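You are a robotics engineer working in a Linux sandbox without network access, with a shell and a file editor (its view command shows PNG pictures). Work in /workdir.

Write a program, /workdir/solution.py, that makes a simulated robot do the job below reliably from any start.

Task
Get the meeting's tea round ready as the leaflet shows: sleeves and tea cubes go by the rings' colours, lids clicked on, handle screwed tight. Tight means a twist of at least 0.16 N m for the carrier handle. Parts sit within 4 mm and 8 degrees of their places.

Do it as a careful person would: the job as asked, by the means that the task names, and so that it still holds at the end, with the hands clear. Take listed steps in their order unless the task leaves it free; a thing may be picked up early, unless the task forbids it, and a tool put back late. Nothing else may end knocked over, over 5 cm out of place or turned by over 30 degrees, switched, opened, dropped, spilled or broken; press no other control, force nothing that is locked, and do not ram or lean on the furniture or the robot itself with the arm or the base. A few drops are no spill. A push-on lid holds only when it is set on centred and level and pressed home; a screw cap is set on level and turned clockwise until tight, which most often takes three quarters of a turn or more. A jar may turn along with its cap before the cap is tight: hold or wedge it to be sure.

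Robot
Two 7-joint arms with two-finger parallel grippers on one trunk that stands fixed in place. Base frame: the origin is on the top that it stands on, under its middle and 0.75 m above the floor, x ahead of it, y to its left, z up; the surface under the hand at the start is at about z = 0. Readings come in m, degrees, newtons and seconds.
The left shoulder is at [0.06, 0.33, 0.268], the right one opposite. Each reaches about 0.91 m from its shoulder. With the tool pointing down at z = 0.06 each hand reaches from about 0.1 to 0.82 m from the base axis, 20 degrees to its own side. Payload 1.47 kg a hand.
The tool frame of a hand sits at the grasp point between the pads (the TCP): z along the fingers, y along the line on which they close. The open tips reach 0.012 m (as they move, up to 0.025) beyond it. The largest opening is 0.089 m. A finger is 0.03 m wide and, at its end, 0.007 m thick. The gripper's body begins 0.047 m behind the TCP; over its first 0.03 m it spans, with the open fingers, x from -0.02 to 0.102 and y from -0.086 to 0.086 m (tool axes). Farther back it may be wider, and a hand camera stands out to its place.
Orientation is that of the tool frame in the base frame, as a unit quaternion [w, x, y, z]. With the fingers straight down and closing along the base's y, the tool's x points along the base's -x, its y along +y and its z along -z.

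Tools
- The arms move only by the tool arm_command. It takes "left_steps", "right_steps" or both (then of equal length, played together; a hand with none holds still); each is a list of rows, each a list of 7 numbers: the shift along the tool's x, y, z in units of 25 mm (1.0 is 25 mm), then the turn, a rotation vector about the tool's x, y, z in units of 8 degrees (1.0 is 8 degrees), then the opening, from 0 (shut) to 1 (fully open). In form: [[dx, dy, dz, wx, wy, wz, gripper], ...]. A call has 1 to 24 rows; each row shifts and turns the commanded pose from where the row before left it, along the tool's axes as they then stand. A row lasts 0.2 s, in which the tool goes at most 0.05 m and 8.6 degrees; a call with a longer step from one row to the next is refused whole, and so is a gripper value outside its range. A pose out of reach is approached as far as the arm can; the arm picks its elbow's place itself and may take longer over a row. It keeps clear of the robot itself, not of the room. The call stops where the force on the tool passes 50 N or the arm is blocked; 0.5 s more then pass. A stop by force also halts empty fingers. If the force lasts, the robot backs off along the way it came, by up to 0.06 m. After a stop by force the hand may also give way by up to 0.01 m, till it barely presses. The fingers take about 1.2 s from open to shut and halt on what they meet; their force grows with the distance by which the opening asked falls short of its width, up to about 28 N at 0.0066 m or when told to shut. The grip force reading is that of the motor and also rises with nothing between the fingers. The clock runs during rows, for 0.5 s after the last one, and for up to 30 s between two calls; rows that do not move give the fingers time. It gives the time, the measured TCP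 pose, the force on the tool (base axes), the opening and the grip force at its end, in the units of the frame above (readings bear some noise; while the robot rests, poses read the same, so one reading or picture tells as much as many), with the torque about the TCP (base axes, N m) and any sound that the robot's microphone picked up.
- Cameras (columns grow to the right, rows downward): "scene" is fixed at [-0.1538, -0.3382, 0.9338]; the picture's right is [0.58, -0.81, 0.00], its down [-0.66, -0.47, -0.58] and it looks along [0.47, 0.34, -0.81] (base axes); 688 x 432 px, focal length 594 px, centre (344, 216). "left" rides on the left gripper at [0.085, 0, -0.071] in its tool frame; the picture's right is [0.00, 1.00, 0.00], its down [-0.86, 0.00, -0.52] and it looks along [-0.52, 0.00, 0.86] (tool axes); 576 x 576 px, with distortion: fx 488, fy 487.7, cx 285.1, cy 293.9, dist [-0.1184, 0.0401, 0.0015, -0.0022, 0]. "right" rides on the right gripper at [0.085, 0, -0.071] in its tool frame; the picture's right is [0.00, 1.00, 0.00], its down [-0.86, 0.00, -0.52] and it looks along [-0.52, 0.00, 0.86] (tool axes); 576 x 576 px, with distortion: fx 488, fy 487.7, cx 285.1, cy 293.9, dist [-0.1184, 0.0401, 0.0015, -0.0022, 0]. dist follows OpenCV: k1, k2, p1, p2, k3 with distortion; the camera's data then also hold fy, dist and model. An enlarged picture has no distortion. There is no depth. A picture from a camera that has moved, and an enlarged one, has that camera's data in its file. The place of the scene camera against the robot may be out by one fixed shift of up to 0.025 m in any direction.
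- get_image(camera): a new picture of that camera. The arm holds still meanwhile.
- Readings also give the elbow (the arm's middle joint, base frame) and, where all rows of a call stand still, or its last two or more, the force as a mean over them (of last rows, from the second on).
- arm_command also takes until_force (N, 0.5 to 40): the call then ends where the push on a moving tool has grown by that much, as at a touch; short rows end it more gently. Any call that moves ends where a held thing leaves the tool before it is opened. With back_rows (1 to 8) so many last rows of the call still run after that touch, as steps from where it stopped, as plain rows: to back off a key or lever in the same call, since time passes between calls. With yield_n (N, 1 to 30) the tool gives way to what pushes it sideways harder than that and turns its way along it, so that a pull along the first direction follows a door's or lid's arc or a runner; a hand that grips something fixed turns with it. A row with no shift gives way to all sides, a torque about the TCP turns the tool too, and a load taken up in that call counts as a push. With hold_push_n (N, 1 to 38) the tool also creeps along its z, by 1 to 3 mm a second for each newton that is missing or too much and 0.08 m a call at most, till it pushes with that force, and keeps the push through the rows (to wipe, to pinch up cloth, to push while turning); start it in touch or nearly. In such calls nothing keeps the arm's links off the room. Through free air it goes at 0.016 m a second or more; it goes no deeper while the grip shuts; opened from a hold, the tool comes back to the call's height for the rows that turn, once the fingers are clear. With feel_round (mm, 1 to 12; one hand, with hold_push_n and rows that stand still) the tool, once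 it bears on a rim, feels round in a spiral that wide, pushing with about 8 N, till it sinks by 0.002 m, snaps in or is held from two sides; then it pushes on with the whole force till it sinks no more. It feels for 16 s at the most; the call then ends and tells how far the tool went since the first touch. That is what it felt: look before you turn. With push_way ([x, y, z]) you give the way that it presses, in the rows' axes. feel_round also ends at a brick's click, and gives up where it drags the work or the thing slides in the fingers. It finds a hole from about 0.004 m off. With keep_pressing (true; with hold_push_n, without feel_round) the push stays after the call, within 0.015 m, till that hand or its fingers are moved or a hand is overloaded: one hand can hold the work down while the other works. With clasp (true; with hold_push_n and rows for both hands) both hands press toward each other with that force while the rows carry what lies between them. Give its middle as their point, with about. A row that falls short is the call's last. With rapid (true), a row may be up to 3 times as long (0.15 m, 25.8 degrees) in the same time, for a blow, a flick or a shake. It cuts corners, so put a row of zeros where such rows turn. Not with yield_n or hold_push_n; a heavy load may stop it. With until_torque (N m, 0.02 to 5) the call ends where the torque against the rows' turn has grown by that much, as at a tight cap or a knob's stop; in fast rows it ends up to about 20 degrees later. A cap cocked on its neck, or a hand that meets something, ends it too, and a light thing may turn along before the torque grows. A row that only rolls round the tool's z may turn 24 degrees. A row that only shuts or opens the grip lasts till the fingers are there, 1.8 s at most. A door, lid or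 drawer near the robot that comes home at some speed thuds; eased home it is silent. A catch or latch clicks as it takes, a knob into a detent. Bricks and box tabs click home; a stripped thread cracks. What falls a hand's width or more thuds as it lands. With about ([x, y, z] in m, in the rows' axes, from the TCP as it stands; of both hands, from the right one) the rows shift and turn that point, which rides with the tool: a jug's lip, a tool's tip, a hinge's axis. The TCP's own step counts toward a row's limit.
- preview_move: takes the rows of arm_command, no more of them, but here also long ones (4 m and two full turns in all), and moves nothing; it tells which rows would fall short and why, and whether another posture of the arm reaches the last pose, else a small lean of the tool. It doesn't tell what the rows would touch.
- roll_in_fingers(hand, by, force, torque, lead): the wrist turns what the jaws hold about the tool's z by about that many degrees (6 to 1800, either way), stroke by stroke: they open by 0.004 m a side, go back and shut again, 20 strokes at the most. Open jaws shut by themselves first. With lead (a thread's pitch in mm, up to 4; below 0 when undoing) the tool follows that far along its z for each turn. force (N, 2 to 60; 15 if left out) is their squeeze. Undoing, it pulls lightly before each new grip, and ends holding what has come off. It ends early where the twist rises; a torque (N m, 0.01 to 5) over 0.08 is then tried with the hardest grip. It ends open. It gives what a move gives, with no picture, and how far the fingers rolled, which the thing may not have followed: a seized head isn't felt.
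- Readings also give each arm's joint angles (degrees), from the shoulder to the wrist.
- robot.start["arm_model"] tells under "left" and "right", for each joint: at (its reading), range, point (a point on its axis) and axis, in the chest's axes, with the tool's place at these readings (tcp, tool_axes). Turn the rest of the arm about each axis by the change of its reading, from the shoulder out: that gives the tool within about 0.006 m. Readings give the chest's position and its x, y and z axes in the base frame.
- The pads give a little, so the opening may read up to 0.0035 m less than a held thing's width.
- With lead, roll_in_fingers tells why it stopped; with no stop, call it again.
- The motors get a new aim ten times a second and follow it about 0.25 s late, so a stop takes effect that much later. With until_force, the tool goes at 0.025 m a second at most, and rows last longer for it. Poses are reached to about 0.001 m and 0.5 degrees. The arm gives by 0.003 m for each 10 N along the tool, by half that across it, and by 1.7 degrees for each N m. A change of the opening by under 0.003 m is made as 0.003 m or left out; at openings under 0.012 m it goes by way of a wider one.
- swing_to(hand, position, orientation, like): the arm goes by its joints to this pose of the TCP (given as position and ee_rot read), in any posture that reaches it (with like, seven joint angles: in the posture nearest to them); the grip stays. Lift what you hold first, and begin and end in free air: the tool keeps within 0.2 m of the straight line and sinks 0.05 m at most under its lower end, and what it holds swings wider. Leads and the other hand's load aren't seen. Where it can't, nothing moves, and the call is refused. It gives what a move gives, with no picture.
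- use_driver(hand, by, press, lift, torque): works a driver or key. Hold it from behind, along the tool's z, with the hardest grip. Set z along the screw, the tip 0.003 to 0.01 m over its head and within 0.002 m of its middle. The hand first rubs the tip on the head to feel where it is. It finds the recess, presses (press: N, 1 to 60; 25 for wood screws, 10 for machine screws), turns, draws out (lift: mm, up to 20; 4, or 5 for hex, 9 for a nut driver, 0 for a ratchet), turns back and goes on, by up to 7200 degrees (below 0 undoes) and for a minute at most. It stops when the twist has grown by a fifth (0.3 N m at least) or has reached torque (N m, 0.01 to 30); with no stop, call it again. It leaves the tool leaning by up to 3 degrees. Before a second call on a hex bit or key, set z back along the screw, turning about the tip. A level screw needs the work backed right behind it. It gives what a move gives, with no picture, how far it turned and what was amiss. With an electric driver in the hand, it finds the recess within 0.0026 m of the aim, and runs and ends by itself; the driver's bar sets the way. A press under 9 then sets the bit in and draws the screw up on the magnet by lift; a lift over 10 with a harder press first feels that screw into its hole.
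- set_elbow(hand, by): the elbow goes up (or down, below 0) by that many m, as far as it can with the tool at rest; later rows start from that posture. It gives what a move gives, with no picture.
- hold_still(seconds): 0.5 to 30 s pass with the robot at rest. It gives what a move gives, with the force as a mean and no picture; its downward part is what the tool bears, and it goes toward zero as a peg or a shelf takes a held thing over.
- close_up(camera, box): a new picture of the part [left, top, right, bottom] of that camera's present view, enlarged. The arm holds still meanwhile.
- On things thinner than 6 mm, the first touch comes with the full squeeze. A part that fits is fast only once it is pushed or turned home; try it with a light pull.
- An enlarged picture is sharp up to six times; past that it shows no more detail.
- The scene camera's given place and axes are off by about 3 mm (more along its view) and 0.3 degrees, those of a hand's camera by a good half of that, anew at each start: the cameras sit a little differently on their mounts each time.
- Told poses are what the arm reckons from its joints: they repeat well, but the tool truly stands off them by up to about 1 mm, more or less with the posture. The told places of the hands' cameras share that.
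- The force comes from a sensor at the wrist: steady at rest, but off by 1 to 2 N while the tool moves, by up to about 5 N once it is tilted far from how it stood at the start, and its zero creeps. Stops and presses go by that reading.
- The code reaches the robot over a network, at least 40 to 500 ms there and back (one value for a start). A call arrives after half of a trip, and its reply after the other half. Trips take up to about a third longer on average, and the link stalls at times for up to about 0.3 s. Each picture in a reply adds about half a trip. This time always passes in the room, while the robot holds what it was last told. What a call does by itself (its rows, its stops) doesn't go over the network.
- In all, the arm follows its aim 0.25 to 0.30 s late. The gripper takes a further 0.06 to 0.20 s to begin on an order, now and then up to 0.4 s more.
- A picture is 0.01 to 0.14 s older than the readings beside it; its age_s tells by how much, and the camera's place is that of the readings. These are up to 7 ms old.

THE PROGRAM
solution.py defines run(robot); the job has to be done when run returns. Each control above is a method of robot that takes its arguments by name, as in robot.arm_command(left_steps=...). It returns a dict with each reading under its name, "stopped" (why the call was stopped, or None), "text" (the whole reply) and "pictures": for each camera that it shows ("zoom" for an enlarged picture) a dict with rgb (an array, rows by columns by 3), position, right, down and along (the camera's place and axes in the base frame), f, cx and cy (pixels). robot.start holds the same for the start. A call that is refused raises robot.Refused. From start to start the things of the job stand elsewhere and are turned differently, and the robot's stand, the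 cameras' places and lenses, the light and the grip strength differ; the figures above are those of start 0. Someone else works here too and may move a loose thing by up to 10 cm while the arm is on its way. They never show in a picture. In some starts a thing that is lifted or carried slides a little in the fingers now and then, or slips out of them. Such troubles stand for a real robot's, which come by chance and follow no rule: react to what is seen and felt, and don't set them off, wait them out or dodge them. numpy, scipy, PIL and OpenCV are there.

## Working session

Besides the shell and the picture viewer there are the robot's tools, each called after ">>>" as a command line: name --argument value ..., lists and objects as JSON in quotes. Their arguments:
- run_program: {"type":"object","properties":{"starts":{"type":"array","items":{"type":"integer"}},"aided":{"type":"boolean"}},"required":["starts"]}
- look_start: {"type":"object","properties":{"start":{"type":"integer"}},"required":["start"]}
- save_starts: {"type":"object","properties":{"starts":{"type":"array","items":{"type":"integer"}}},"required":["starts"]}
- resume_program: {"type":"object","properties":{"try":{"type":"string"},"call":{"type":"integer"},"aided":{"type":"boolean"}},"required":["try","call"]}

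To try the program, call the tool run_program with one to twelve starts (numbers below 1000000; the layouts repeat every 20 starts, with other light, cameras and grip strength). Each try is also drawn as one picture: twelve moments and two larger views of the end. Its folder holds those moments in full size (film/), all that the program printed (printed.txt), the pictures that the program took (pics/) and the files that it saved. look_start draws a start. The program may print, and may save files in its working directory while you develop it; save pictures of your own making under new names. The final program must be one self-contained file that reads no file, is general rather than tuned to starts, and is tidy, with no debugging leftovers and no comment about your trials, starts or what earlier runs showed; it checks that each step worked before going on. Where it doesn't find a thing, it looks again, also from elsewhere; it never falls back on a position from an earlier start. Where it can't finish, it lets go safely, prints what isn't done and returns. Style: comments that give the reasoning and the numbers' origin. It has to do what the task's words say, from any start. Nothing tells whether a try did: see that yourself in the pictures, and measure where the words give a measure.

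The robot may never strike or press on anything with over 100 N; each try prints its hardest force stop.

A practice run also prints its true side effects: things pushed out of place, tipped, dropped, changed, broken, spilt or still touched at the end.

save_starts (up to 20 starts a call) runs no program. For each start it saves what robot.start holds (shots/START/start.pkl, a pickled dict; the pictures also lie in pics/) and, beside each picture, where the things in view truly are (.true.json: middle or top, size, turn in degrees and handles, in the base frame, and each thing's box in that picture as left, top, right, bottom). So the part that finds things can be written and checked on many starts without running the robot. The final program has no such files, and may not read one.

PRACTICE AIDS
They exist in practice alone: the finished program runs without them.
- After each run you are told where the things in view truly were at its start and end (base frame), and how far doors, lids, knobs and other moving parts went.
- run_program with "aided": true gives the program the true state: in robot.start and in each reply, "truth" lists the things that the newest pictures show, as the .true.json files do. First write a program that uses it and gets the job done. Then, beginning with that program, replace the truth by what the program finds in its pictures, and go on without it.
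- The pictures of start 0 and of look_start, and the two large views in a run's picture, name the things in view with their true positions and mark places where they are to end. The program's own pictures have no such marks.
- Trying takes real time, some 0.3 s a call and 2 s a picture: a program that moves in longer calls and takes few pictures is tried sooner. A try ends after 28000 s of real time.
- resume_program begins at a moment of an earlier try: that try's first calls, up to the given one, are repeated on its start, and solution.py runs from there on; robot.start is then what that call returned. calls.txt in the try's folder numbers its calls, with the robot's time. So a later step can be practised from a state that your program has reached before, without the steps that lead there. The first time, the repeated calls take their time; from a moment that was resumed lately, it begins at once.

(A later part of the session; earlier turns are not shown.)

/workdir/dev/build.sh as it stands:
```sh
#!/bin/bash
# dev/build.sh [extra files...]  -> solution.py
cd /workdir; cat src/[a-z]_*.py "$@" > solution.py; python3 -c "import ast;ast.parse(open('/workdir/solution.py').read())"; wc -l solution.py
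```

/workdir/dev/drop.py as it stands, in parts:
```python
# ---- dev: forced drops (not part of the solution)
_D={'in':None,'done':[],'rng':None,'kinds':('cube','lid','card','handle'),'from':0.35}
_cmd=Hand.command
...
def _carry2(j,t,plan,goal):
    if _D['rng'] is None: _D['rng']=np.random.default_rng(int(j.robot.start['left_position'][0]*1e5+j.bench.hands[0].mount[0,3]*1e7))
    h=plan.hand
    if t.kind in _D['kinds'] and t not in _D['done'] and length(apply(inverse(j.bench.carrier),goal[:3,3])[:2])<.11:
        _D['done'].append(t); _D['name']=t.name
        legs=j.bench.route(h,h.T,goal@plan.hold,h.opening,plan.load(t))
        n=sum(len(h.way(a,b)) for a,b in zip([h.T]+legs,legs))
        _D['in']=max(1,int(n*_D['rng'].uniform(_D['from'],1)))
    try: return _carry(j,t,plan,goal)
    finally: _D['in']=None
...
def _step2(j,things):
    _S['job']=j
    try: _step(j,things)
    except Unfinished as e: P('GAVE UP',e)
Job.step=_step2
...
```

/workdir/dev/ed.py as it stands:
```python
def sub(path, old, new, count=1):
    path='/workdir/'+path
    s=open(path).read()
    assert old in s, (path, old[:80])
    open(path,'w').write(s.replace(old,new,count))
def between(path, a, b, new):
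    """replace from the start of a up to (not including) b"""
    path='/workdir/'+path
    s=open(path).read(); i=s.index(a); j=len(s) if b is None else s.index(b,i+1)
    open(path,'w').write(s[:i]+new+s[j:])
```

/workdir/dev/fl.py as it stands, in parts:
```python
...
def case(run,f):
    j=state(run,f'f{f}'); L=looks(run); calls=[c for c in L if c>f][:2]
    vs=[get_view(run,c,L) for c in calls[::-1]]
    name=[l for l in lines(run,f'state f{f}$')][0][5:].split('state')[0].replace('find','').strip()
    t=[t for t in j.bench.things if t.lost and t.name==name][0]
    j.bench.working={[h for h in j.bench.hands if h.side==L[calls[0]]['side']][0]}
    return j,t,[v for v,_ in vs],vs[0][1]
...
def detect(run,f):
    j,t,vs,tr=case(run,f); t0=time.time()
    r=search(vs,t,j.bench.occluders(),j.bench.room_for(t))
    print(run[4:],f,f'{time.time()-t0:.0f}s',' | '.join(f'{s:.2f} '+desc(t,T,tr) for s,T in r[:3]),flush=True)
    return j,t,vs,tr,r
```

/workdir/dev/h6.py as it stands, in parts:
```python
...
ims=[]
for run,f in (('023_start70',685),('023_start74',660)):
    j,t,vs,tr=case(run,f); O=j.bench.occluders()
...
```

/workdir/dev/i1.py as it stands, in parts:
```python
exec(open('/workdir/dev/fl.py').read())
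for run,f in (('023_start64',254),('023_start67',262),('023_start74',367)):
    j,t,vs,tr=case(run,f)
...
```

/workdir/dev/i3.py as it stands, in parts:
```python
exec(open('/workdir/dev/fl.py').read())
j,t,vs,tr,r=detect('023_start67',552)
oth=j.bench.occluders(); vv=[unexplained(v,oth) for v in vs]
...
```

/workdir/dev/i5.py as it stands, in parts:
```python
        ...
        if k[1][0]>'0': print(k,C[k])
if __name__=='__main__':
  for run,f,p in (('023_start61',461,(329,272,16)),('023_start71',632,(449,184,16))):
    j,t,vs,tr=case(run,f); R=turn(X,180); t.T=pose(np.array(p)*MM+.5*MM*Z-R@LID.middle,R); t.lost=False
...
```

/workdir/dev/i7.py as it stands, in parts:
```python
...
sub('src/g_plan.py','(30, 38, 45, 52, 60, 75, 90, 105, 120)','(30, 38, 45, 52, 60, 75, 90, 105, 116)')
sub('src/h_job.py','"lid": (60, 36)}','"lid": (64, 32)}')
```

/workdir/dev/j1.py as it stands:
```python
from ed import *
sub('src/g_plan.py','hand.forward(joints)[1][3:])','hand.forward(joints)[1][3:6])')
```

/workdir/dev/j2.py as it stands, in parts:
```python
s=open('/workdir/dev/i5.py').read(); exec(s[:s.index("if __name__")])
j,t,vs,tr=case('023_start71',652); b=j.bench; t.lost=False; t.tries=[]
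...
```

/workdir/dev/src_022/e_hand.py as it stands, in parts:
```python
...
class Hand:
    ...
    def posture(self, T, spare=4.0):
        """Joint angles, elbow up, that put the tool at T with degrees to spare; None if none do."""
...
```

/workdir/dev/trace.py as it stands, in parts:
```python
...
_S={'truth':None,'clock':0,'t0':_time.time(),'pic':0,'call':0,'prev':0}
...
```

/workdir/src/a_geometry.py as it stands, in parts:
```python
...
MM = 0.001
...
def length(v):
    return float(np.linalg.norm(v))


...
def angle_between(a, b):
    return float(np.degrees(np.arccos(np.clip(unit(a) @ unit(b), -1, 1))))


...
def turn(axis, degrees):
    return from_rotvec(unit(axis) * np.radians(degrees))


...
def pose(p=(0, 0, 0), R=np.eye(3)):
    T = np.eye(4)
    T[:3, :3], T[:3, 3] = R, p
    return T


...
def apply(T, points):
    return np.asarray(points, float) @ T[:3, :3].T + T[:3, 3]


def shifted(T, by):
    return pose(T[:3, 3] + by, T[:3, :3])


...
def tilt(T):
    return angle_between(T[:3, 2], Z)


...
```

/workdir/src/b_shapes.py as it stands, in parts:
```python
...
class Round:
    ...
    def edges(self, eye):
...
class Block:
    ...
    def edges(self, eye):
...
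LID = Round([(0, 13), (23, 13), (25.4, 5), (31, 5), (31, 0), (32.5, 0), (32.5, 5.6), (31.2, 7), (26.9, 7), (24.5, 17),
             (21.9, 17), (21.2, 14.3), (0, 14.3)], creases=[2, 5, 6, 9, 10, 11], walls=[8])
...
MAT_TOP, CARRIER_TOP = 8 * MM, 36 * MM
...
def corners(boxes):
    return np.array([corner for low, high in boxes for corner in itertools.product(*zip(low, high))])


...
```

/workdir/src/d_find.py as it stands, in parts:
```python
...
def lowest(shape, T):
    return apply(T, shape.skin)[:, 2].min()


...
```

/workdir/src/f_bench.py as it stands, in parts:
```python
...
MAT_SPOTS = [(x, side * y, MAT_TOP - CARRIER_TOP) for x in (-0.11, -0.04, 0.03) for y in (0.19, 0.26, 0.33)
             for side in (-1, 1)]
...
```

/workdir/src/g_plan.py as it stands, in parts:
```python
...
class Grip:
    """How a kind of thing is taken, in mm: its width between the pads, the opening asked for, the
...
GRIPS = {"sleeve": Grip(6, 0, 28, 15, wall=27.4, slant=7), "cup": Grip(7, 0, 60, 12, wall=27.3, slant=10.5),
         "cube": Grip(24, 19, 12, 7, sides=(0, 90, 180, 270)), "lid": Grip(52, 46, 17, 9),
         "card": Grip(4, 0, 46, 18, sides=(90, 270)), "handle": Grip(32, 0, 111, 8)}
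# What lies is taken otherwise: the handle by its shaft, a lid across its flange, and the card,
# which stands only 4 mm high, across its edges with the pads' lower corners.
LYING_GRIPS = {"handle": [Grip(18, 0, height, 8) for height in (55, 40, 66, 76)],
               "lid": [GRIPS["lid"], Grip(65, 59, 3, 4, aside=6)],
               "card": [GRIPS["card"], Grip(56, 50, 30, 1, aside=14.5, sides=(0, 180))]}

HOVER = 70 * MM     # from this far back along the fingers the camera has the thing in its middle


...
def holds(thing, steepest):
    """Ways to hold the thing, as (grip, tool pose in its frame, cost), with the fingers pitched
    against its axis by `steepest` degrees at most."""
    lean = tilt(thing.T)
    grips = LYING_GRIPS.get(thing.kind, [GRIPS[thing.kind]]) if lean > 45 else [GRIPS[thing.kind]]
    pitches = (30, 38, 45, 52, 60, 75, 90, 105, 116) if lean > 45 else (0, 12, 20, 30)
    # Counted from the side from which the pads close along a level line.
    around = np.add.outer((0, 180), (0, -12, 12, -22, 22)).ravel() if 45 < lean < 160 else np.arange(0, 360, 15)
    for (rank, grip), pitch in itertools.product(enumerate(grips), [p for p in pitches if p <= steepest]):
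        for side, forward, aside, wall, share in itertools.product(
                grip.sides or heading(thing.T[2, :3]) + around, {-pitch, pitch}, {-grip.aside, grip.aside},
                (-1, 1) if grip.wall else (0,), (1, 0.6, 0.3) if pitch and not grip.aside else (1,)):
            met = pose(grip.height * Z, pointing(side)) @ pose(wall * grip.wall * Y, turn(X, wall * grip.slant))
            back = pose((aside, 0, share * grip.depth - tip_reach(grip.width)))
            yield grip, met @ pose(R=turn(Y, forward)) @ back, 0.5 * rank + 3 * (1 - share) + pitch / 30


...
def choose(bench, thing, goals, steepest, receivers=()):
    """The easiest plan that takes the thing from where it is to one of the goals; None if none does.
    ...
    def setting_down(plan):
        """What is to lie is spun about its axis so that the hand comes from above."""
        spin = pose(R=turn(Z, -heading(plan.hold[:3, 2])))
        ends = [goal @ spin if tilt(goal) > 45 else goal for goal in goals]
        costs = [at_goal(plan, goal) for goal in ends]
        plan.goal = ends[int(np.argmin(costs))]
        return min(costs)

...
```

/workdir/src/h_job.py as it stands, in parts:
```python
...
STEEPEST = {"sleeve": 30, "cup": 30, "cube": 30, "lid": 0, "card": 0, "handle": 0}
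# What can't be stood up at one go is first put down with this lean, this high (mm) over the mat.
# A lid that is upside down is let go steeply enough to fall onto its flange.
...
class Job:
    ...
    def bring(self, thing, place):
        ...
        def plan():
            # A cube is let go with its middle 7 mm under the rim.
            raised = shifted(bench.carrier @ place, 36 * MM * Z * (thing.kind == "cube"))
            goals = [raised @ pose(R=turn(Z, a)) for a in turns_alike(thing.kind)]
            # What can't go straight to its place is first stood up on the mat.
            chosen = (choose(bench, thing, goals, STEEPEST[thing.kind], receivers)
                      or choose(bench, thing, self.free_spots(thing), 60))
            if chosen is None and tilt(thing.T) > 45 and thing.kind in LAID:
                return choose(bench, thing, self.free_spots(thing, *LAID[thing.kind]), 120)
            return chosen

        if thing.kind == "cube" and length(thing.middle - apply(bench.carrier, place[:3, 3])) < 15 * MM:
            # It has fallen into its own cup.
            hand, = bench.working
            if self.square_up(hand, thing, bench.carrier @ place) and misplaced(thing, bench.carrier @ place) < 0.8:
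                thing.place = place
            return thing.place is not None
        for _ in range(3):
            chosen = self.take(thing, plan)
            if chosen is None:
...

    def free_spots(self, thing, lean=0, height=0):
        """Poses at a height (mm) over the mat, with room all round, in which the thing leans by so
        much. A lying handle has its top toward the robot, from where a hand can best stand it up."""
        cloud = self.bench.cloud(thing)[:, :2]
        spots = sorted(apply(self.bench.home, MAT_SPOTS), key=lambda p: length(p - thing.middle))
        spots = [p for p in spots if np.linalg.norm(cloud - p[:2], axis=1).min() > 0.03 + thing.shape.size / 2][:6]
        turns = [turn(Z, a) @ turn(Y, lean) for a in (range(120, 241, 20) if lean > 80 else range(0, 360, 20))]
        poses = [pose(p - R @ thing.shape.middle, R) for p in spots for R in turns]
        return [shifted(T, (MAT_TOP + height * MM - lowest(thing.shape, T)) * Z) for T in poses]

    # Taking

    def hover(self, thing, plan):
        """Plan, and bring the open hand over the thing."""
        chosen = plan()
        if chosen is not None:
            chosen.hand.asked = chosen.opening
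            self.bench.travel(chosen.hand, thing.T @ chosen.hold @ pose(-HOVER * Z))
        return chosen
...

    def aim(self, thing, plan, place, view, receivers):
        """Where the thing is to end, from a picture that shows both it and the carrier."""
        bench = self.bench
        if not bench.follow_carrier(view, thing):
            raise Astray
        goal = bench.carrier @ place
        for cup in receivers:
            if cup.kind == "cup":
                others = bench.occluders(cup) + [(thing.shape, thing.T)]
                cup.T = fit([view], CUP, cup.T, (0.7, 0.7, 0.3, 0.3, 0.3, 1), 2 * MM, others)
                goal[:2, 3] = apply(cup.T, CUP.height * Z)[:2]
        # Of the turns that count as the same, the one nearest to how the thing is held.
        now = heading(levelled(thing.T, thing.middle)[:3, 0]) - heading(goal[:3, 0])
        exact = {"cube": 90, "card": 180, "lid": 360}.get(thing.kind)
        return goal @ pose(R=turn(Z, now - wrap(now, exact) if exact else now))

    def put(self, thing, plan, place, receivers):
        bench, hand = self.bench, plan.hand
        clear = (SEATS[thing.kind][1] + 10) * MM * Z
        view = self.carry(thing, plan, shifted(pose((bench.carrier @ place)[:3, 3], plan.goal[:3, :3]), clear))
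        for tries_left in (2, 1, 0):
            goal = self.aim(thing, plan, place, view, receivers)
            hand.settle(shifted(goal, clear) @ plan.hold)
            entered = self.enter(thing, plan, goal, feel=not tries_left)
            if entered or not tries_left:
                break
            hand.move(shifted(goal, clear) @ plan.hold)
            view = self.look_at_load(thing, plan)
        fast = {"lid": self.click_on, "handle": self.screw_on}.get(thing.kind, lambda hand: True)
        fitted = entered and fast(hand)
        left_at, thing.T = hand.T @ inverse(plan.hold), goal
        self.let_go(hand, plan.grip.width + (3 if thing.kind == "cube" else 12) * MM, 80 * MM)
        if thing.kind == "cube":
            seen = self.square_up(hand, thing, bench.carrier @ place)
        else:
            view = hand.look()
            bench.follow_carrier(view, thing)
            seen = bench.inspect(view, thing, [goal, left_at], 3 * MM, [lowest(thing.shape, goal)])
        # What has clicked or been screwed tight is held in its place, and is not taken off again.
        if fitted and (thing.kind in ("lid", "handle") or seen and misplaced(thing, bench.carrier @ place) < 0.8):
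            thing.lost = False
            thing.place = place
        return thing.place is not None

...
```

```bash
cd /workdir/dev; cat > j3.py <<'E'
from ed import *
between('src/g_plan.py','# What lies is taken otherwise','HOVER =','''# What lies is taken otherwise: the handle by its shaft, a lid across its flange, and the card,
# which stands only 4 mm high, across its edges. Fingers that lean meet those with their lower corners.
LYING_GRIPS = {"handle": [Grip(18, 0, height, 8) for height in (55, 40, 66, 76)],
               "lid": [GRIPS["lid"], Grip(65, 59, 3, 4, aside=6), Grip(65, 59, 3, 6)],
               "card": [GRIPS["card"], Grip(56, 50, 30, 1, aside=14.5, sides=(0, 180)),
                        Grip(56, 50, 23, 1, sides=(0, 180))]}

''')
sub('src/g_plan.py','(30, 38, 45, 52, 60, 75, 90, 105, 116)','(30, 38, 45, 52, 60, 75, 90, 105, 116, 165, 180)')
between('src/h_job.py',"# What can't be stood up at one go","TRIES =",'''# What can't be stood up at one go is first put down in a handier way: with this lean, this high
# (mm) over the mat, and with its top toward one of these headings. A lid that is upside down is
# let go steeply enough to fall onto its flange, or else first moved to where there is room for that.
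LAID = {"handle": [(89, 0, range(120, 241, 20))], "card": [(90, 0, (-20, 0, 20))],
        "lid": [(64, 32, range(0, 360, 20)), (180, 0, range(0, 360, 20))]}
''')
between('src/h_job.py',"            # What can't go straight to its place",'''        if thing.kind == "cube" and length''','''            # What can't go straight to its place is first stood up on the mat.
            chosen = (choose(bench, thing, goals, STEEPEST[thing.kind], receivers)
                      or choose(bench, thing, self.free_spots(thing), 60))
            for laid in LAID.get(thing.kind, []) if tilt(thing.T) > 45 else []:
                chosen = chosen or choose(bench, thing, self.free_spots(thing, *laid), 180)
            return chosen

''')
between('src/h_job.py',"    def free_spots(","    # Taking",'''    def free_spots(self, thing, lean=0, height=0, headings=range(0, 360, 20)):
        """Poses on the mat with room all round, of a thing that leans as LAID tells. The arm needs
        more room to take it up again if it lies, which the outer spots give."""
        cloud = self.bench.cloud(thing)[:, :2]
        spots = apply(self.bench.home, [p for p in MAT_SPOTS if lean < 90 or (p[0] > -0.1 and abs(p[1]) > 0.2)])
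        spots = [p for p in sorted(spots, key=lambda p: length(p - thing.middle))
                 if np.linalg.norm(cloud - p[:2], axis=1).min() > 0.03 + thing.shape.size / 2][:6]
        turns = [turn(Z, a) @ turn(Y, lean) for a in headings]
        poses = [pose(p - R @ thing.shape.middle, R) for p in spots for R in turns]
        return [shifted(T, (MAT_TOP + height * MM - lowest(thing.shape, T)) * Z) for T in poses]

''')
sub('src/g_plan.py','ends = [goal @ spin if tilt(goal) > 45 else goal for goal in goals]','ends = [goal @ spin if 45 < tilt(goal) < 135 else goal for goal in goals]')
sub('src/h_job.py','def aim(self, thing, plan, place, view, receivers):','def aim(self, thing, place, view, receivers):')
sub('src/h_job.py','self.aim(thing, plan, place, view, receivers)','self.aim(thing, place, view, receivers)')
E
python3 j3.py; cat > j4.py <<'E'
s=open('/workdir/dev/i5.py').read(); exec(s[:s.index("if __name__")])
def chain(j,t,n=3):
    b=j.bench; out=''
    for _ in range(n):
        t0=time.time(); p=choose(b,t,j.free_spots(t),60)
        for laid in LAID.get(t.kind,[]) if tilt(t.T)>45 else []: p=p or choose(b,t,j.free_spots(t,*laid),180)
        if p is None: return out+' NONE'
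        G=t.T@p.hold; Q=p.goal@p.hold; qa,qb=p.hand.posture(G),p.hand.posture(Q)
        out+=f" | {p.hand.side[0]} w{p.grip.width*1000:.0f} lean{angle_between(G[:3,2],-Z):.0f}/{angle_between(Q[:3,2],-Z):.0f} j7 {qa[6]:.0f}/{qb[6]:.0f} ->{np.round(p.goal[:2,3]*1000).astype(int).tolist()} t{tilt(p.goal):.0f} {time.time()-t0:.0f}s"
        t.T=p.goal
        if tilt(t.T)<70: break
    return out
if __name__=='__main__':
  j,t,vs,tr,r=detect('023_start71',652); t.T=r[0][1]; t.lost=False; print(chain(j,t))
  for run,f,p in (('023_start61',461,(329,272)),('023_start71',632,(449,184)),('023_start64',484,(443,-143)),('023_start64',562,(444,145)),('023_start70',466,(342,322)),('023_start70',553,(442,-34)),('023_start67',581,(457,189))):
    j,t,vs,tr=case(run,f); R=turn(X,180); t.T=pose(np.r_[p,16.5]*MM-R@LID.middle,R); t.lost=False
    print(run,chain(j,t),flush=True)
E
timeout 570 python3 j4.py
```

```text
start71 652 3s 0.92 [255, 80, 14] t78 d4 tt80
 | l w56 lean12/0 j7 80/23 ->[392, 302] t90 1s | l w56 lean30/60 j7 10/167 ->[414, 310] t0 0s
023_start61  | l w65 lean64/52 j7 -171/-6 ->[280, 357] t64 19s
023_start71  | l w65 lean64/52 j7 -164/-10 ->[349, 305] t64 15s
023_start64  | r w65 lean64/52 j7 -164/-8 ->[348, -255] t64 17s
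023_start64  | l w65 lean64/52 j7 -164/-8 ->[347, 255] t64 16s
023_start70  | l w65 lean64/52 j7 -171/-5 ->[278, 337] t64 14s
023_start70  | l w65 lean64/52 j7 152/30 ->[279, -37] t64 20s
023_start67  | l w65 lean64/52 j7 -165/-10 ->[348, 306] t64 15s
```

```bash
cd /workdir/dev; python3 - <<'E'
s=open('drop.py').read()
s=s.replace("'kinds':('cube','lid','card','handle'),'from':0.35","'kinds':('sleeve','cup','lid','card'),'from':{'sleeve':.15,'cup':.15,'lid':.9,'card':.15},'skip':('cube','handle')")
s=s.replace("uniform(_D['from'],1)","uniform(_D['from'][t.kind],1)")
s=s.replace("    _S['job']=j\n","    _S['job']=j\n    if things[0].kind in _D['skip']: return\n")
open('drop.py','w').write(s)
E
cd /workdir; cp -r src dev/src_024; dev/build.sh dev/trace.py dev/drop.py; cd dev; timeout 500 python3 d1.py 7 16 9
```

```text
2100 solution.py
7 33s [1. 0. 0.] 0.0 byrg | Xcup 0.56 @[495, 420, 33] t7 | handle 0.86 @[225, -5, 71] t0 | lid 0.83 @[347, -328, 16] t0 | Xlid 0.52 @[455, -107, 8] t0 | Xlid 0.50 @[359, -167, 8] t0
16 36s [ 2. -1.  0.] 0.0 byrg | handle 0.88 @[71, -101, 15] t89 | lid 0.80 d3.7 t4/11 | lid 0.74 @[332, -456, 16] t0
9 35s [-0. -0.  0.] 0.0 byrg | handle 0.93 @[227, -23, 23] t89 | lid 0.94 @[362, -256, 16] t0 | lid 0.81 d2.1 t3/11
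```

>>> run_program --starts '[62,65,68,72,73,76]' --aided true

```text
start 62: the program ran to its end; ended at 1611 s after 689 calls; force stops 0; side effects: none; picture: runs/024_start62/film.png
truly, at the start (base frame, m): green cup sleeve middle [0.357, 0.21, 0.022], turned -90.0 degrees; small tea cup middle [0.465, 0.364, 0.038], turned 93.0 degrees; green tea cube middle [0.26, -0.154, 0.02], turned -143.0 degrees; red cup sleeve middle [0.452, -0.11, 0.022], turned -90.0 degrees; small tea cup middle [0.364, -0.331, 0.038], turned 21.0 degrees; red tea cube middle [0.211, 0.199, 0.02], turned -124.0 degrees; yellow cup sleeve middle [0.357, -0.11, 0.022], turned -90.0 degrees; small tea cup middle [0.205, 0.385, 0.038], turned 52.0 degrees; yellow tea cube middle [0.194, 0.252, 0.02], turned -53.0 degrees; blue cup sleeve middle [0.452, 0.21, 0.022], turned -90.0 degrees; small tea cup middle [0.258, -0.325, 0.038], turned 84.0 degrees; blue tea cube middle [0.202, -0.098, 0.02], turned -46.0 degrees; room card middle [0.222, 0.1, 0.031], turned -90.0 degrees; cup lid middle [0.446, 0.461, 0.015], turned -106.0 degrees; cup lid middle [0.494, -0.335, 0.014], turned -175.0 degrees; cup lid middle [0.325, 0.455, 0.016], turned -69.0 degrees
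truly, at the end (base frame, m): green cup sleeve middle [0.431, 0.097, 0.044], turned -96.0 degrees; green tea cube middle [0.26, -0.154, 0.02], turned -143.0 degrees; red cup sleeve middle [0.431, 0.001, 0.044], turned -27.0 degrees; small tea cup middle [0.43, 0.001, 0.044], turned 64.0 degrees; red tea cube middle [0.211, 0.199, 0.02], turned -124.0 degrees; yellow cup sleeve middle [0.335, 0.098, 0.044], turned -79.0 degrees; yellow tea cube middle [0.194, 0.252, 0.02], turned -53.0 degrees; blue cup sleeve middle [0.335, 0.001, 0.044], turned -110.0 degrees; blue tea cube middle [0.202, -0.098, 0.02], turned -46.0 degrees; room card middle [0.283, 0.05, 0.059], turned -90.0 degrees; cup lid middle [0.431, 0.097, 0.078], turned -89.0 degrees; cup lid middle [0.235, -0.588, 0.009], turned -155.0 degrees; cup lid middle [0.335, 0.098, 0.078], turned -91.0 degrees; cup lid middle [0.335, 0.001, 0.078], turned -89.0 degrees; carrier handle middle [0.187, -0.031, 0.019], turned -71.0 degrees; wireless charging pad middle [0.36, -0.575, 0.005], turned -90.0 degrees
Not in place: handle, green cube, blue cube, red cube, yellow cube, lid.

start 65: the program ran to its end; ended at 1313 s after 734 calls; force stops 0; side effects: none; picture: runs/024_start65/film.png
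truly, at the start (base frame, m): green cup sleeve middle [0.357, 0.21, 0.022], turned -90.0 degrees; small tea cup middle [0.452, 0.305, 0.038], turned -90.0 degrees; green tea cube middle [0.236, -0.273, 0.02], turned -139.0 degrees; red cup sleeve middle [0.434, -0.121, 0.022], turned 97.0 degrees; small tea cup middle [0.452, -0.205, 0.038], turned -90.0 degrees; red tea cube middle [0.203, 0.244, 0.02], turned -38.0 degrees; yellow cup sleeve middle [0.357, -0.11, 0.022], turned -90.0 degrees; small tea cup middle [0.342, 0.303, 0.038], turned 79.0 degrees; yellow tea cube middle [0.231, 0.295, 0.02], turned -94.0 degrees; blue cup sleeve middle [0.452, 0.21, 0.022], turned -90.0 degrees; small tea cup middle [0.357, -0.205, 0.038], turned -90.0 degrees; blue tea cube middle [0.275, -0.073, 0.02], turned -87.0 degrees; room card middle [0.222, 0.1, 0.031], turned -90.0 degrees; cup lid middle [0.509, 0.406, 0.015], turned 95.0 degrees; cup lid middle [0.452, -0.3, 0.017], turned -90.0 degrees; cup lid middle [0.357, 0.4, 0.017], turned -90.0 degrees
truly, at the end (base frame, m): green cup sleeve middle [0.43, 0.097, 0.044], turned -78.0 degrees; small tea cup middle [0.43, 0.097, 0.044], turned -132.0 degrees; green tea cube middle [0.236, -0.273, 0.02], turned -139.0 degrees; red cup sleeve middle [0.431, 0.003, 0.044], turned 130.0 degrees; red tea cube middle [0.203, 0.244, 0.02], turned -38.0 degrees; yellow cup sleeve middle [0.335, 0.099, 0.044], turned -96.0 degrees; small tea cup middle [0.335, 0.099, 0.044], turned 51.0 degrees; yellow tea cube middle [0.231, 0.295, 0.02], turned -94.0 degrees; blue cup sleeve middle [0.335, 0.002, 0.044], turned -99.0 degrees; small tea cup middle [0.431, 0.003, 0.044], turned -45.0 degrees; room card middle [0.282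, 0.047, 0.064], turned -90.0 degrees; cup lid middle [0.43, 0.097, 0.078], turned -90.0 degrees; cup lid middle [0.431, 0.003, 0.078], turned -91.0 degrees; cup lid middle [0.335, 0.099, 0.078], turned -91.0 degrees; cup lid middle [0.335, 0.002, 0.078], turned -89.0 degrees; carrier handle middle [0.197, -0.032, 0.02], turned 168.0 degrees
Not in place: card, handle, green cube, blue cube, red cube, yellow cube.

start 68: the program ran to its end; ended at 1656 s after 835 calls; force stops 0; side effects: none; picture: runs/024_start68/film.png
truly, at the start (base frame, m): green cup sleeve middle [0.357, 0.21, 0.022], turned -90.0 degrees; small tea cup middle [0.452, 0.305, 0.038], turned -90.0 degrees; green tea cube middle [0.233, -0.281, 0.02], turned -72.0 degrees; red cup sleeve middle [0.452, -0.11, 0.022], turned -90.0 degrees; small tea cup middle [0.483, -0.218, 0.038], turned 66.0 degrees; red tea cube middle [0.223, 0.16, 0.02], turned 166.0 degrees; yellow cup sleeve middle [0.357, -0.11, 0.022], turned -90.0 degrees; small tea cup middle [0.24, 0.384, 0.038], turned 12.0 degrees; yellow tea cube middle [0.194, 0.284, 0.02], turned 52.0 degrees; blue cup sleeve middle [0.452, 0.21, 0.022], turned -90.0 degrees; small tea cup middle [0.317, -0.206, 0.038], turned 99.0 degrees; blue tea cube middle [0.221, -0.168, 0.02], turned -133.0 degrees; room card middle [0.222, 0.1, 0.031], turned -90.0 degrees; cup lid middle [0.485, 0.434, 0.015], turned 62.0 degrees; cup lid middle [0.509, -0.307, 0.015], turned -2.0 degrees; cup lid middle [0.359, 0.299, 0.017], turned 97.0 degrees
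truly, at the end (base frame, m): green cup sleeve middle [0.431, 0.097, 0.044], turned -102.0 degrees; green tea cube middle [0.233, -0.281, 0.02], turned -72.0 degrees; red cup sleeve middle [0.431, 0.003, 0.044], turned -66.0 degrees; small tea cup middle [0.431, 0.003, 0.044], turned -45.0 degrees; red tea cube middle [0.223, 0.16, 0.02], turned 166.0 degrees; yellow cup sleeve middle [0.335, 0.098, 0.044], turned -82.0 degrees; small tea cup middle [0.335, 0.098, 0.044], turned 163.0 degrees; blue cup sleeve middle [0.335, 0.001, 0.044], turned -83.0 degrees; small tea cup middle [0.304, -0.069, 0.049], turned 103.0 degrees; blue tea cube middle [0.221, -0.168, 0.02], turned -133.0 degrees; room card middle [0.267, 0.072, 0.029], turned -90.0 degrees; cup lid middle [0.432, 0.097, 0.078], turned -90.0 degrees; cup lid middle [0.318, -0.32, 0.017], turned 21.0 degrees; cup lid middle [0.335, 0.098, 0.078], turned -89.0 degrees; cup lid middle [0.336, 0.0, 0.061], turned -91.0 degrees; carrier handle middle [0.254, -0.104, 0.023], turned -91.0 degrees
Not in place: cup, cup, card, handle, green cube, blue cube, red cube, yellow cube, lid, lid.

start 72: the program ran to its end; ended at 1328 s after 707 calls; force stops 0; side effects: none; picture: runs/024_start72/film.png
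truly, at the start (base frame, m): green cup sleeve middle [0.357, 0.21, 0.022], turned -90.0 degrees; small tea cup middle [0.487, 0.315, 0.038], turned 60.0 degrees; green tea cube middle [0.267, -0.24, 0.02], turned 39.0 degrees; red cup sleeve middle [0.452, -0.11, 0.022], turned -90.0 degrees; small tea cup middle [0.452, -0.205, 0.038], turned -90.0 degrees; red tea cube middle [0.256, 0.175, 0.02], turned -18.0 degrees; yellow cup sleeve middle [0.357, -0.11, 0.022], turned -90.0 degrees; small tea cup middle [0.305, 0.29, 0.038], turned -180.0 degrees; yellow tea cube middle [0.21, 0.265, 0.02], turned 59.0 degrees; blue cup sleeve middle [0.452, 0.21, 0.022], turned -90.0 degrees; small tea cup middle [0.361, -0.252, 0.038], turned 99.0 degrees; blue tea cube middle [0.243, -0.052, 0.02], turned 48.0 degrees; room card middle [0.222, 0.1, 0.031], turned -90.0 degrees; cup lid middle [0.482, 0.45, 0.014], turned -86.0 degrees; cup lid middle [0.489, -0.318, 0.017], turned 167.0 degrees; cup lid middle [0.317, 0.449, 0.017], turned 147.0 degrees
truly, at the end (base frame, m): small tea cup middle [0.483, 0.342, 0.038], turned 62.0 degrees; green tea cube middle [0.267, -0.241, 0.02], turned 39.0 degrees; red cup sleeve middle [0.43, 0.002, 0.044], turned -80.0 degrees; small tea cup middle [0.43, 0.002, 0.044], turned -80.0 degrees; red tea cube middle [0.255, 0.174, 0.02], turned -18.0 degrees; yellow cup sleeve middle [0.335, 0.097, 0.044], turned -81.0 degrees; small tea cup middle [0.335, 0.097, 0.044], turned 140.0 degrees; yellow tea cube middle [0.21, 0.264, 0.02], turned 59.0 degrees; blue cup sleeve middle [0.335, 0.001, 0.044], turned -124.0 degrees; small tea cup middle [0.335, 0.001, 0.044], turned 136.0 degrees; blue tea cube middle [0.243, -0.053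, 0.02], turned 48.0 degrees; room card middle [0.268, 0.039, 0.037], turned -103.0 degrees; cup lid middle [0.432, 0.096, 0.06], turned -89.0 degrees; cup lid middle [0.311, -0.291, 0.017], turned 30.0 degrees; cup lid middle [0.335, 0.097, 0.078], turned -90.0 degrees; cup lid middle [0.335, 0.001, 0.078], turned -88.0 degrees
Not in place: cup, cup, card, handle, green cube, blue cube, red cube, yellow cube, lid, lid.

start 73: the program ran to its end; ended at 1232 s after 696 calls; force stops 0; side effects: none; picture: runs/024_start73/film.png
truly, at the start (base frame, m): green cup sleeve middle [0.357, 0.26, 0.022], turned -90.0 degrees; small tea cup middle [0.258, 0.449, 0.038], turned -86.0 degrees; green tea cube middle [0.264, -0.203, 0.02], turned -148.0 degrees; red cup sleeve middle [0.452, -0.06, 0.022], turned -90.0 degrees; small tea cup middle [0.452, -0.155, 0.038], turned -90.0 degrees; red tea cube middle [0.226, 0.22, 0.02], turned 121.0 degrees; yellow cup sleeve middle [0.351, -0.149, 0.022], turned -152.0 degrees; small tea cup middle [0.458, 0.366, 0.038], turned 6.0 degrees; yellow tea cube middle [0.22, 0.298, 0.02], turned -147.0 degrees; blue cup sleeve middle [0.452, 0.26, 0.022], turned -90.0 degrees; small tea cup middle [0.259, -0.284, 0.038], turned 18.0 degrees; blue tea cube middle [0.236, -0.128, 0.02], turned -68.0 degrees; room card middle [0.222, 0.15, 0.031], turned -90.0 degrees; cup lid middle [0.497, 0.474, 0.015], turned 143.0 degrees; cup lid middle [0.486, -0.276, 0.016], turned -155.0 degrees; cup lid middle [0.357, 0.45, 0.017], turned -90.0 degrees
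truly, at the end (base frame, m): green cup sleeve middle [0.431, 0.147, 0.044], turned -102.0 degrees; green tea cube middle [0.264, -0.203, 0.02], turned -148.0 degrees; red cup sleeve middle [0.431, 0.051, 0.044], turned -73.0 degrees; red tea cube middle [0.226, 0.22, 0.02], turned 121.0 degrees; yellow cup sleeve middle [0.335, 0.147, 0.044], turned -143.0 degrees; yellow tea cube middle [0.22, 0.298, 0.02], turned -147.0 degrees; blue cup sleeve middle [0.336, 0.052, 0.044], turned -113.0 degrees; blue tea cube middle [0.236, -0.128, 0.02], turned -68.0 degrees; room card middle [0.413, 0.358, 0.01], turned -71.0 degrees; cup lid middle [0.431, 0.147, 0.078], turned -91.0 degrees; cup lid middle [0.431, 0.052, 0.078], turned -90.0 degrees; cup lid middle [0.335, 0.147, 0.078], turned -92.0 degrees; cup lid middle [0.335, 0.052, 0.078], turned -87.0 degrees; carrier handle middle [0.199, 0.011, 0.02], turned 49.0 degrees; wireless charging pad middle [0.36, -0.525, 0.005], turned -90.0 degrees; mobile phone middle [0.35, -0.665, 0.004], turned -6.0 degrees
Not in place: blue sleeve, card, handle, green cube, blue cube, red cube, yellow cube.

start 76: the program ran to its end; ended at 1449 s after 715 calls; force stops 0; side effects: none; picture: runs/024_start76/film.png
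truly, at the start (base frame, m): green cup sleeve middle [0.357, 0.11, 0.022], turned -90.0 degrees; small tea cup middle [0.452, 0.205, 0.038], turned -90.0 degrees; green tea cube middle [0.217, -0.294, 0.02], turned 153.0 degrees; red cup sleeve middle [0.466, -0.261, 0.022], turned 90.0 degrees; small tea cup middle [0.341, -0.321, 0.038], turned 55.0 degrees; red tea cube middle [0.294, 0.104, 0.02], turned -79.0 degrees; yellow cup sleeve middle [0.372, -0.192, 0.022], turned 85.0 degrees; small tea cup middle [0.223, 0.276, 0.038], turned -26.0 degrees; yellow tea cube middle [0.222, 0.144, 0.02], turned 78.0 degrees; blue cup sleeve middle [0.438, 0.126, 0.022], turned -170.0 degrees; small tea cup middle [0.181, -0.202, 0.036], turned 82.0 degrees; blue tea cube middle [0.273, -0.249, 0.02], turned 60.0 degrees; room card middle [0.222, 0.0, 0.031], turned -90.0 degrees; cup lid middle [0.461, 0.353, 0.016], turned 63.0 degrees; cup lid middle [0.452, -0.4, 0.017], turned -90.0 degrees; cup lid middle [0.351, 0.36, 0.015], turned 169.0 degrees
truly, at the end (base frame, m): green cup sleeve middle [0.431, -0.002, 0.044], turned -61.0 degrees; green tea cube middle [0.217, -0.295, 0.02], turned 153.0 degrees; red cup sleeve middle [0.431, -0.098, 0.044], turned 41.0 degrees; red tea cube middle [0.295, 0.101, 0.02], turned -71.0 degrees; yellow cup sleeve middle [0.335, -0.002, 0.044], turned 93.0 degrees; yellow tea cube middle [0.222, 0.143, 0.02], turned 79.0 degrees; blue cup sleeve middle [0.335, -0.099, 0.044], turned -156.0 degrees; blue tea cube middle [0.273, -0.249, 0.02], turned 60.0 degrees; room card middle [0.281, -0.05, 0.059], turned -90.0 degrees; cup lid middle [0.431, -0.003, 0.079], turned -86.0 degrees; cup lid middle [0.431, -0.098,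 0.078], turned -93.0 degrees; cup lid middle [0.335, -0.003, 0.078], turned -91.0 degrees; cup lid middle [0.335, -0.099, 0.079], turned -91.0 degrees; carrier handle middle [0.071, -0.101, 0.015], turned 173.0 degrees; wireless charging pad middle [0.36, -0.675, 0.005], turned -90.0 degrees; tea towel middle [0.446, 0.665, 0.003], its own corners [[0.32, 0.765, 0.001], [0.319, 0.759, 0.003], [0.327, 0.76, 0.004], [0.33, 0.763, 0.007]], 26% lying open
Not in place: cup, handle, green cube, blue cube, red cube, yellow cube, lid, lid.
```

```bash
cd /workdir
python3 dev/ds.py 024 | cut -c1-420 | sed 's/ err\[[^]]*\]//g; s/P:none P:none P:none/P000/g'
```

```text
== 024_start62
DROP yellow sleeve at [306, 103, 109] |f66 S75/11s:[328,73,50] t0 tt0 P:7/7 => yellow sleeve OK 0.22
DROP red sleeve at [412, 23, 84] |f109 S118/19s:[433,0,48] t1 tt18 P:6/7 P:1/14 => red sleeve OK 0.22
DROP green sleeve at [395, 105, 102] |f153 S162/10s:[361,177,22] t0 tt0 P:7/7 => green sleeve OK 0.12
DROP blue sleeve at [445, 182, 114] |f194 S203/13s:[450,195,22] t0 tt0 P:7/7 => blue sleeve OK 0.24
DROP cup at [284, 277, 149] |f237 S246/20s:[245,354,38] t0 tt0 P:11/10 => cup OK 0.20
DROP cup at [412, 76, 148] |f281 S291/13s:[436,173,38] t0 tt0 P:11/10 => cup OK 0.08
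DROP cup at [335, -107, 150] |f330 S339/15s:[307,-157,46] t34 tt33 P:23/10 => cup OK 0.03
DROP cup at [398, -210, 149] |f374 S383/10s:[378,-282,38] t0 tt0 P:11/10 => cup OK 0.09
DROP lid at [334, 2, 116] |f430 S440/24s:- S444/25s:[336,2,77] t4 P:4/0 P:0/0 => lid OK 0.16
DROP lid at [335, 96, 114] |f488 S498/12s:[335,98,78] t2 tt0 P:2/0 P:1/0 => lid OK 0.29
DROP lid at [430, 1, 115] |f542 S552/32s:[434,7,58] t8 tt0 P:8/0 I556=0.68[433,4,67]t14 P:14/0 I564=0.62[425,-4,44]t0 X P:0/0 I570=0.49[425,-2,50]t14 S570/13s:- X |f570 S580/15s:- S584/14s:- S590/9s:- P:none P:7/12 P:10/0
DROP lid at [431, 98, 114] |f605 S614/9s:[431,98,78] t2 tt0 P:2/0 P:1/0 => lid OK 0.36
DROP card at [223, 99, 119] |f656 S666/8s:[222,98,31] t6 tt4 P:6/0 => card OK 0.08

END real2279 cpu389 mem445
== 024_start65
DROP yellow sleeve at [319, 6, 108] |f66 S75/17s:[334,-84,22] t0 tt0 P:7/7 => yellow sleeve OK 0.13
DROP green sleeve at [340, 188, 101] |f108 S117/17s:[352,204,22] t0 tt0 P:7/7 => green sleeve OK 0.06
DROP blue sleeve at [370, 92, 114] |f150 S160/11s:[423,179,22] t0 tt0 P:7/7 => blue sleeve OK 0.17
DROP red sleeve at [403, -8, 93] |f196 S205/14s:[410,-110,22] t0 tt0 P:7/7 => red sleeve OK 0.12
DROP cup at [345, 183, 150] |f236 S245/20s:[338,250,38] t0 tt0 P:10/10 => cup OK 0.07
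DROP cup at [456, 334, 149] |f278 S287/16s:[453,338,38] t0 tt0 P:11/10 => cup OK 0.18
DROP cup at [360, -15, 150] |f324 S334/20s:[383,-108,34] t81 tt81 P:none P:30/53 I338=0.57[383,-110,34]t81 P:10/10 => cup OK 0.12
DROP cup at [358, -15, 148] |f393 S403/16s:[381,-96,34] t81 tt81 P:50/32 => cup OK 0.23
DROP lid at [334, 2, 123] |f442 S451/27s:[335,-9,79] t12 P:12/0 P:9/0 => lid OK 0.27
DROP lid at [333, 97, 115] |f495 S505/16s:[334,97,78] t1 tt0 P:1/0 P:0/0 => lid OK 0.30
DROP lid at [429, 1, 114] |f561 S571/32s:[430,2,65] t8 tt0 P:8/0 P:4/0 X P:0/0 I590=0.49[413,-29,44]t0 S590/18s:[492,-34,98] t87 X P:12/0 P:12/0
DROP lid at [430, 98, 114] |f605 S615/17s:[430,96,77] t1 tt0 S619/23s:[431,-1,77] t7 tt0 P:7/0 P:0/0 => lid OK 0.37
DROP card at [282, 50, 111] |f690 S699/2s:[283,48,62] t9 tt9 P:9/0 P:0/0 X P:9/0 P:0/0 X P:9/0 P:0/0 X GAVE UP the card would not go into its place
END real2073 cpu387 mem444
== 024_start68
DROP yellow sleeve at [360, 7, 109] |f66 S75/14s:[383,-98,22] t0 tt0 P:7/7 => yellow sleeve OK 0.13
DROP green sleeve at [412, 76, 101] |f109 S119/13s:[400,125,50] t0 tt0 P:7/7 => green sleeve OK 0.23
DROP red sleeve at [410, 22, 92] |f152 S162/11s:[430,3,46] t14 tt16 P:0/14 P:2/14 => red sleeve OK 0.13
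DROP blue sleeve at [315, -20, 114] |f198 S207/12s:[374,48,50] t0 tt0 P:7/7 => blue sleeve OK 0.07
DROP cup at [441, 126, 148] |f251 S261/10s:- S265/11s:- S271/11s:- P:10/10
DROP cup at [305, -6, 149] |f282 S291/13s:[302,-65,53] t37 tt37 S295/14s:- S300/14s:- P:10/10
DROP cup at [415, -19, 149] |f311 S320/16s:[384,-113,34] t81 tt81,[430,94,84] t162 tt0 P:50/32 => cup OK 0.12
DROP cup at [357, 116, 148] |f358 S368/14s:[400,182,34] t81 tt81 P:none P:50/32 P:none P:12/10 P:none P:11/10 P:11/10 => cup OK 0.11
DROP lid at [334, 98, 116] |f476 S485/20s:[333,100,77] t9 tt0 P:9/0 P:0/0 => lid OK 0.22
DROP lid at [334, 1, 144] |f528 S538/19s:[338,4,62] t4 P:4/0 P:5/0 => lid FAILED 4.27 P:0/0 I600=0.66[337,3,57]t7 => lid FAILED 5.38 P:5/0 P:12/0
DROP lid at [430, 1, 152] |f614 S624/24s:[436,-118,16] t180 tt180 P:none P:none P:64/52 I647=0.32[221,-393,44]t0 S647/11s:[303,-305,16] t14 tt180 P:14/0 I651=0.41[306,-305,17]t0 S651/6s:[313,-303,18] t177 tt180 X P:9/0 P:10/0
DROP lid at [432, 98, 115] |f671 S681/10s:- S685/15s:- S691/14s:[430,100,89] t2 tt0 P:2/0 P:6/0 I700=0.44[430,98,81]t7 S700/7s:- X |f702 S711/11s:[430,98,89] t13 tt0 P:13/0 I717=0.65[431,98,84]t10 P:8/0 I726=0.64[431,99,81]t3 => lid OK 0.30
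DROP card at [284, 50, 119] |f824 S833/4s:[267,73,29] t24 tt25 P:none P:none X P:none P:none X P:none P:none X GAVE UP the card would not go into its place
END real2537 cpu478 mem449
== 024_start72
DROP yellow sleeve at [330, -100, 108] |f68 S77/12s:[345,-95,22] t0 tt0 P:7/7 => yellow sleeve OK 0.11
DROP red sleeve at [407, 20, 92] |f109 S118/16s:[432,-29,50] t0 tt0 P:7/7 => red sleeve OK 0.06
DROP green sleeve at [428, 68, 102] |f149 S159/11s:[399,134,50] t0 tt0 P:7/7 => green sleeve OK 0.08
DROP blue sleeve at [316, -20, 115] |f195 S204/9s:[363,47,50] t0 tt0 P:7/7 => blue sleeve OK 0.09
DROP cup at [313, 112, 149] |f239 S249/15s:[309,201,38] t0 tt0 P:10/10 => cup OK 0.26
DROP cup at [364, -129, 148] |f284 S293/18s:[364,-220,38] t0 tt0 P:10/10 => cup OK 0.09
DROP cup at [406, 19, 148] |f328 S338/9s:- S342/11s:- S348/9s:- P:11/10
DROP cup at [490, 344, 149] |f359 S368/18s:[484,342,38] t0 tt0,[489,343,92] t169 tt0 P:none P:none X P:none P:none X P:none P:none X GAVE UP the cup would not go into its place P:0/0 P:1/0
DROP lid at [333, 99, 122] |f383 S392/19s:[335,104,79] t7 tt7 P:7/0 P:7/0 => lid OK 0.30
DROP lid at [431, 97, 178] |f440 S450/23s:[429,99,60] t1 tt0 P:1/0 P:1/0 I482=0.66[432,96,56]t7 => lid FAILED 5.46 P:7/0 P:0/0 => lid FAILED 5.39 P:none P:3/12 P:0/0
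DROP lid at [333, 1, 114] |f532 S542/17s:[335,2,78] t1 P:1/0 P:1/0 => lid OK 0.29
DROP lid at [432, 1, 116] |f587 S597/24s:[436,-106,16] t180 tt180 P:none P:none P:64/52 I620=0.45[234,-372,45]t0 S620/13s:[358,-165,45] t13 P:13/0 I625=0.05[358,-162,44]t0 S625/8s:[332,-243,20] t173 tt180 X P:none P:none P:59/52 P:none P:none P:64/52 I647=0.40[229,-367,44]t0 S647/10s:[303,-299,19] t8 tt180 P:3/0 P:0/0 => lid FAILED 4.54 GAVE UP the lid would not 
SLIP P:0/0 I692=0.63[218,99,30]t1
DROP card at [283, 52, 121] |f696 S705/5s:[268,39,32] t3 tt34 P:none P:none X P:none P:none X P:none P:none X GAVE UP the card would not go into its place
END real2133 cpu413 mem441
== 024_start73
DROP yellow sleeve at [305, 152, 95] |f66 S75/13s:[329,130,50] t0 tt0 P:7/7 => yellow sleeve OK 0.14
DROP red sleeve at [418, 7, 92] |f108 S117/13s:[445,-44,22] t0 tt0 P:7/7 => red sleeve OK 0.08
DROP green sleeve at [407, 132, 101] |f153 S163/11s:[395,182,50] t0 tt0 P:7/7 => green sleeve OK 0.09
DROP blue sleeve at [316, 30, 83] |f200 S209/20s:[328,49,51] t177 tt21 P:none P:none X P:none P:none X P:none P:none X GAVE UP the blue sleeve would not go into its plac P:10/10
DROP cup at [285, 302, 150] |f220 S229/17s:[276,384,38] t0 tt0 P:10/10 => cup OK 0.17
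DROP cup at [444, 174, 150] |f264 S273/14s:[446,280,38] t0 tt0 P:10/10 => cup OK 0.05
DROP cup at [410, -6, 148] |f312 S321/14s:[418,-90,38] t0 tt0 P:10/10 => cup OK 0.16
DROP cup at [309, 13, 162] |f355 S364/16s:[273,-35,45] t47 tt46 P:15/32 => cup OK 0.17
DROP lid at [333, 52, 122] |f410 S420/20s:[336,39,78] t8 P:8/0 P:11/0 => lid OK 0.34
DROP lid at [333, 148, 114] |f469 S479/11s:[333,148,77] t2 tt0 P:2/0 P:1/0 => lid OK 0.30
DROP lid at [429, 149, 122] |f525 S535/15s:[429,155,79] t7 tt8 P:7/0 P:8/0 => lid OK 0.31
DROP lid at [431, 51, 122] |f578 S588/31s:[439,16,69] t57 tt57 P:none P:28/30 P:0/0 P:0/0 => lid OK 0.24
DROP card at [283, 96, 119] |f651 S661/5s:[247,141,16] t90 tt80 P:none P:none P:5/0 P:none P:none P:9/0 P000 X P000 X P000 X GAVE UP the card would not go into its place
END real1896 cpu336 mem464
== 024_start76
DROP yellow sleeve at [306, 0, 108] |f66 S75/9s:[343,-78,50] t0 tt0 P:7/7 => yellow sleeve OK 0.14
DROP red sleeve at [420, -108, 92] |f109 S118/10s:[451,-201,22] t0 tt0 P:7/7 => red sleeve OK 0.19
DROP green sleeve at [413, -1, 93] |f152 S161/8s:[372,82,22] t0 tt0 P:7/7 => green sleeve OK 0.22
DROP blue sleeve at [309, -108, 113] |f192 S201/9s:[351,-46,61] t31 tt31 P:17/14 => blue sleeve OK 0.15
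DROP cup at [288, 75, 150] |f234 S243/16s:[272,133,38] t0 tt0 P:11/10 => cup OK 0.23
DROP cup at [450, 22, 144] |f275 S285/10s:- S289/8s:- S295/10s:- P:19/10
DROP cup at [351, -74, 151] |f308 S317/11s:- S321/12s:[431,-5,81] t163 tt0 S326/12s:[234,-131,34] t81 tt81 P:55/32 => cup OK 0.15
DROP cup at [409, -79, 149] |f372 S381/11s:[438,-96,74] t38 tt38 P:28/10 => cup OK 0.08
SLIP |f425 S434/18s:[344,254,16] t0 tt0 P:0/0 P:0/0 => lid OK 0.28
DROP lid at [430, -2, 115] |f485 S495/11s:- S499/10s:[430,-4,95] t12 tt0 P:12/0 I503=0.35[429,-5,92]t13 S503/5s:- X |f503 S512/10s:- S516/8s:- S522/13s:- P:0/0 P:12/0
DROP lid at [335, -97, 114] |f537 S546/8s:[335,-99,78] t0 S550/10s:- S556/11s:- P:0/0 P:0/0
DROP lid at [432, -100, 115] |f571 S580/17s:[432,-96,67] t4 tt0 P:4/0 I586=0.53[425,-109,44]t0 P:none P:30/30 I596=0.17[425,-104,44]t0 S596/4s:[432,-100,80] t2 tt2 X P:2/0 P:1/0 => lid OK 0.30
DROP card at [222, -1, 118] |f640 S649/10s:[223,-2,30] t4 tt0 P:4/0 P:0/0
SLIP |f660 S669/9s:[222,-2,31] t0 tt0 P:0/0
SLIP |f678 S687/10s:[219,-2,31] t0 tt5 P:0/0 P:6/0 => card OK 0.42

END real2168 cpu440 mem440
```

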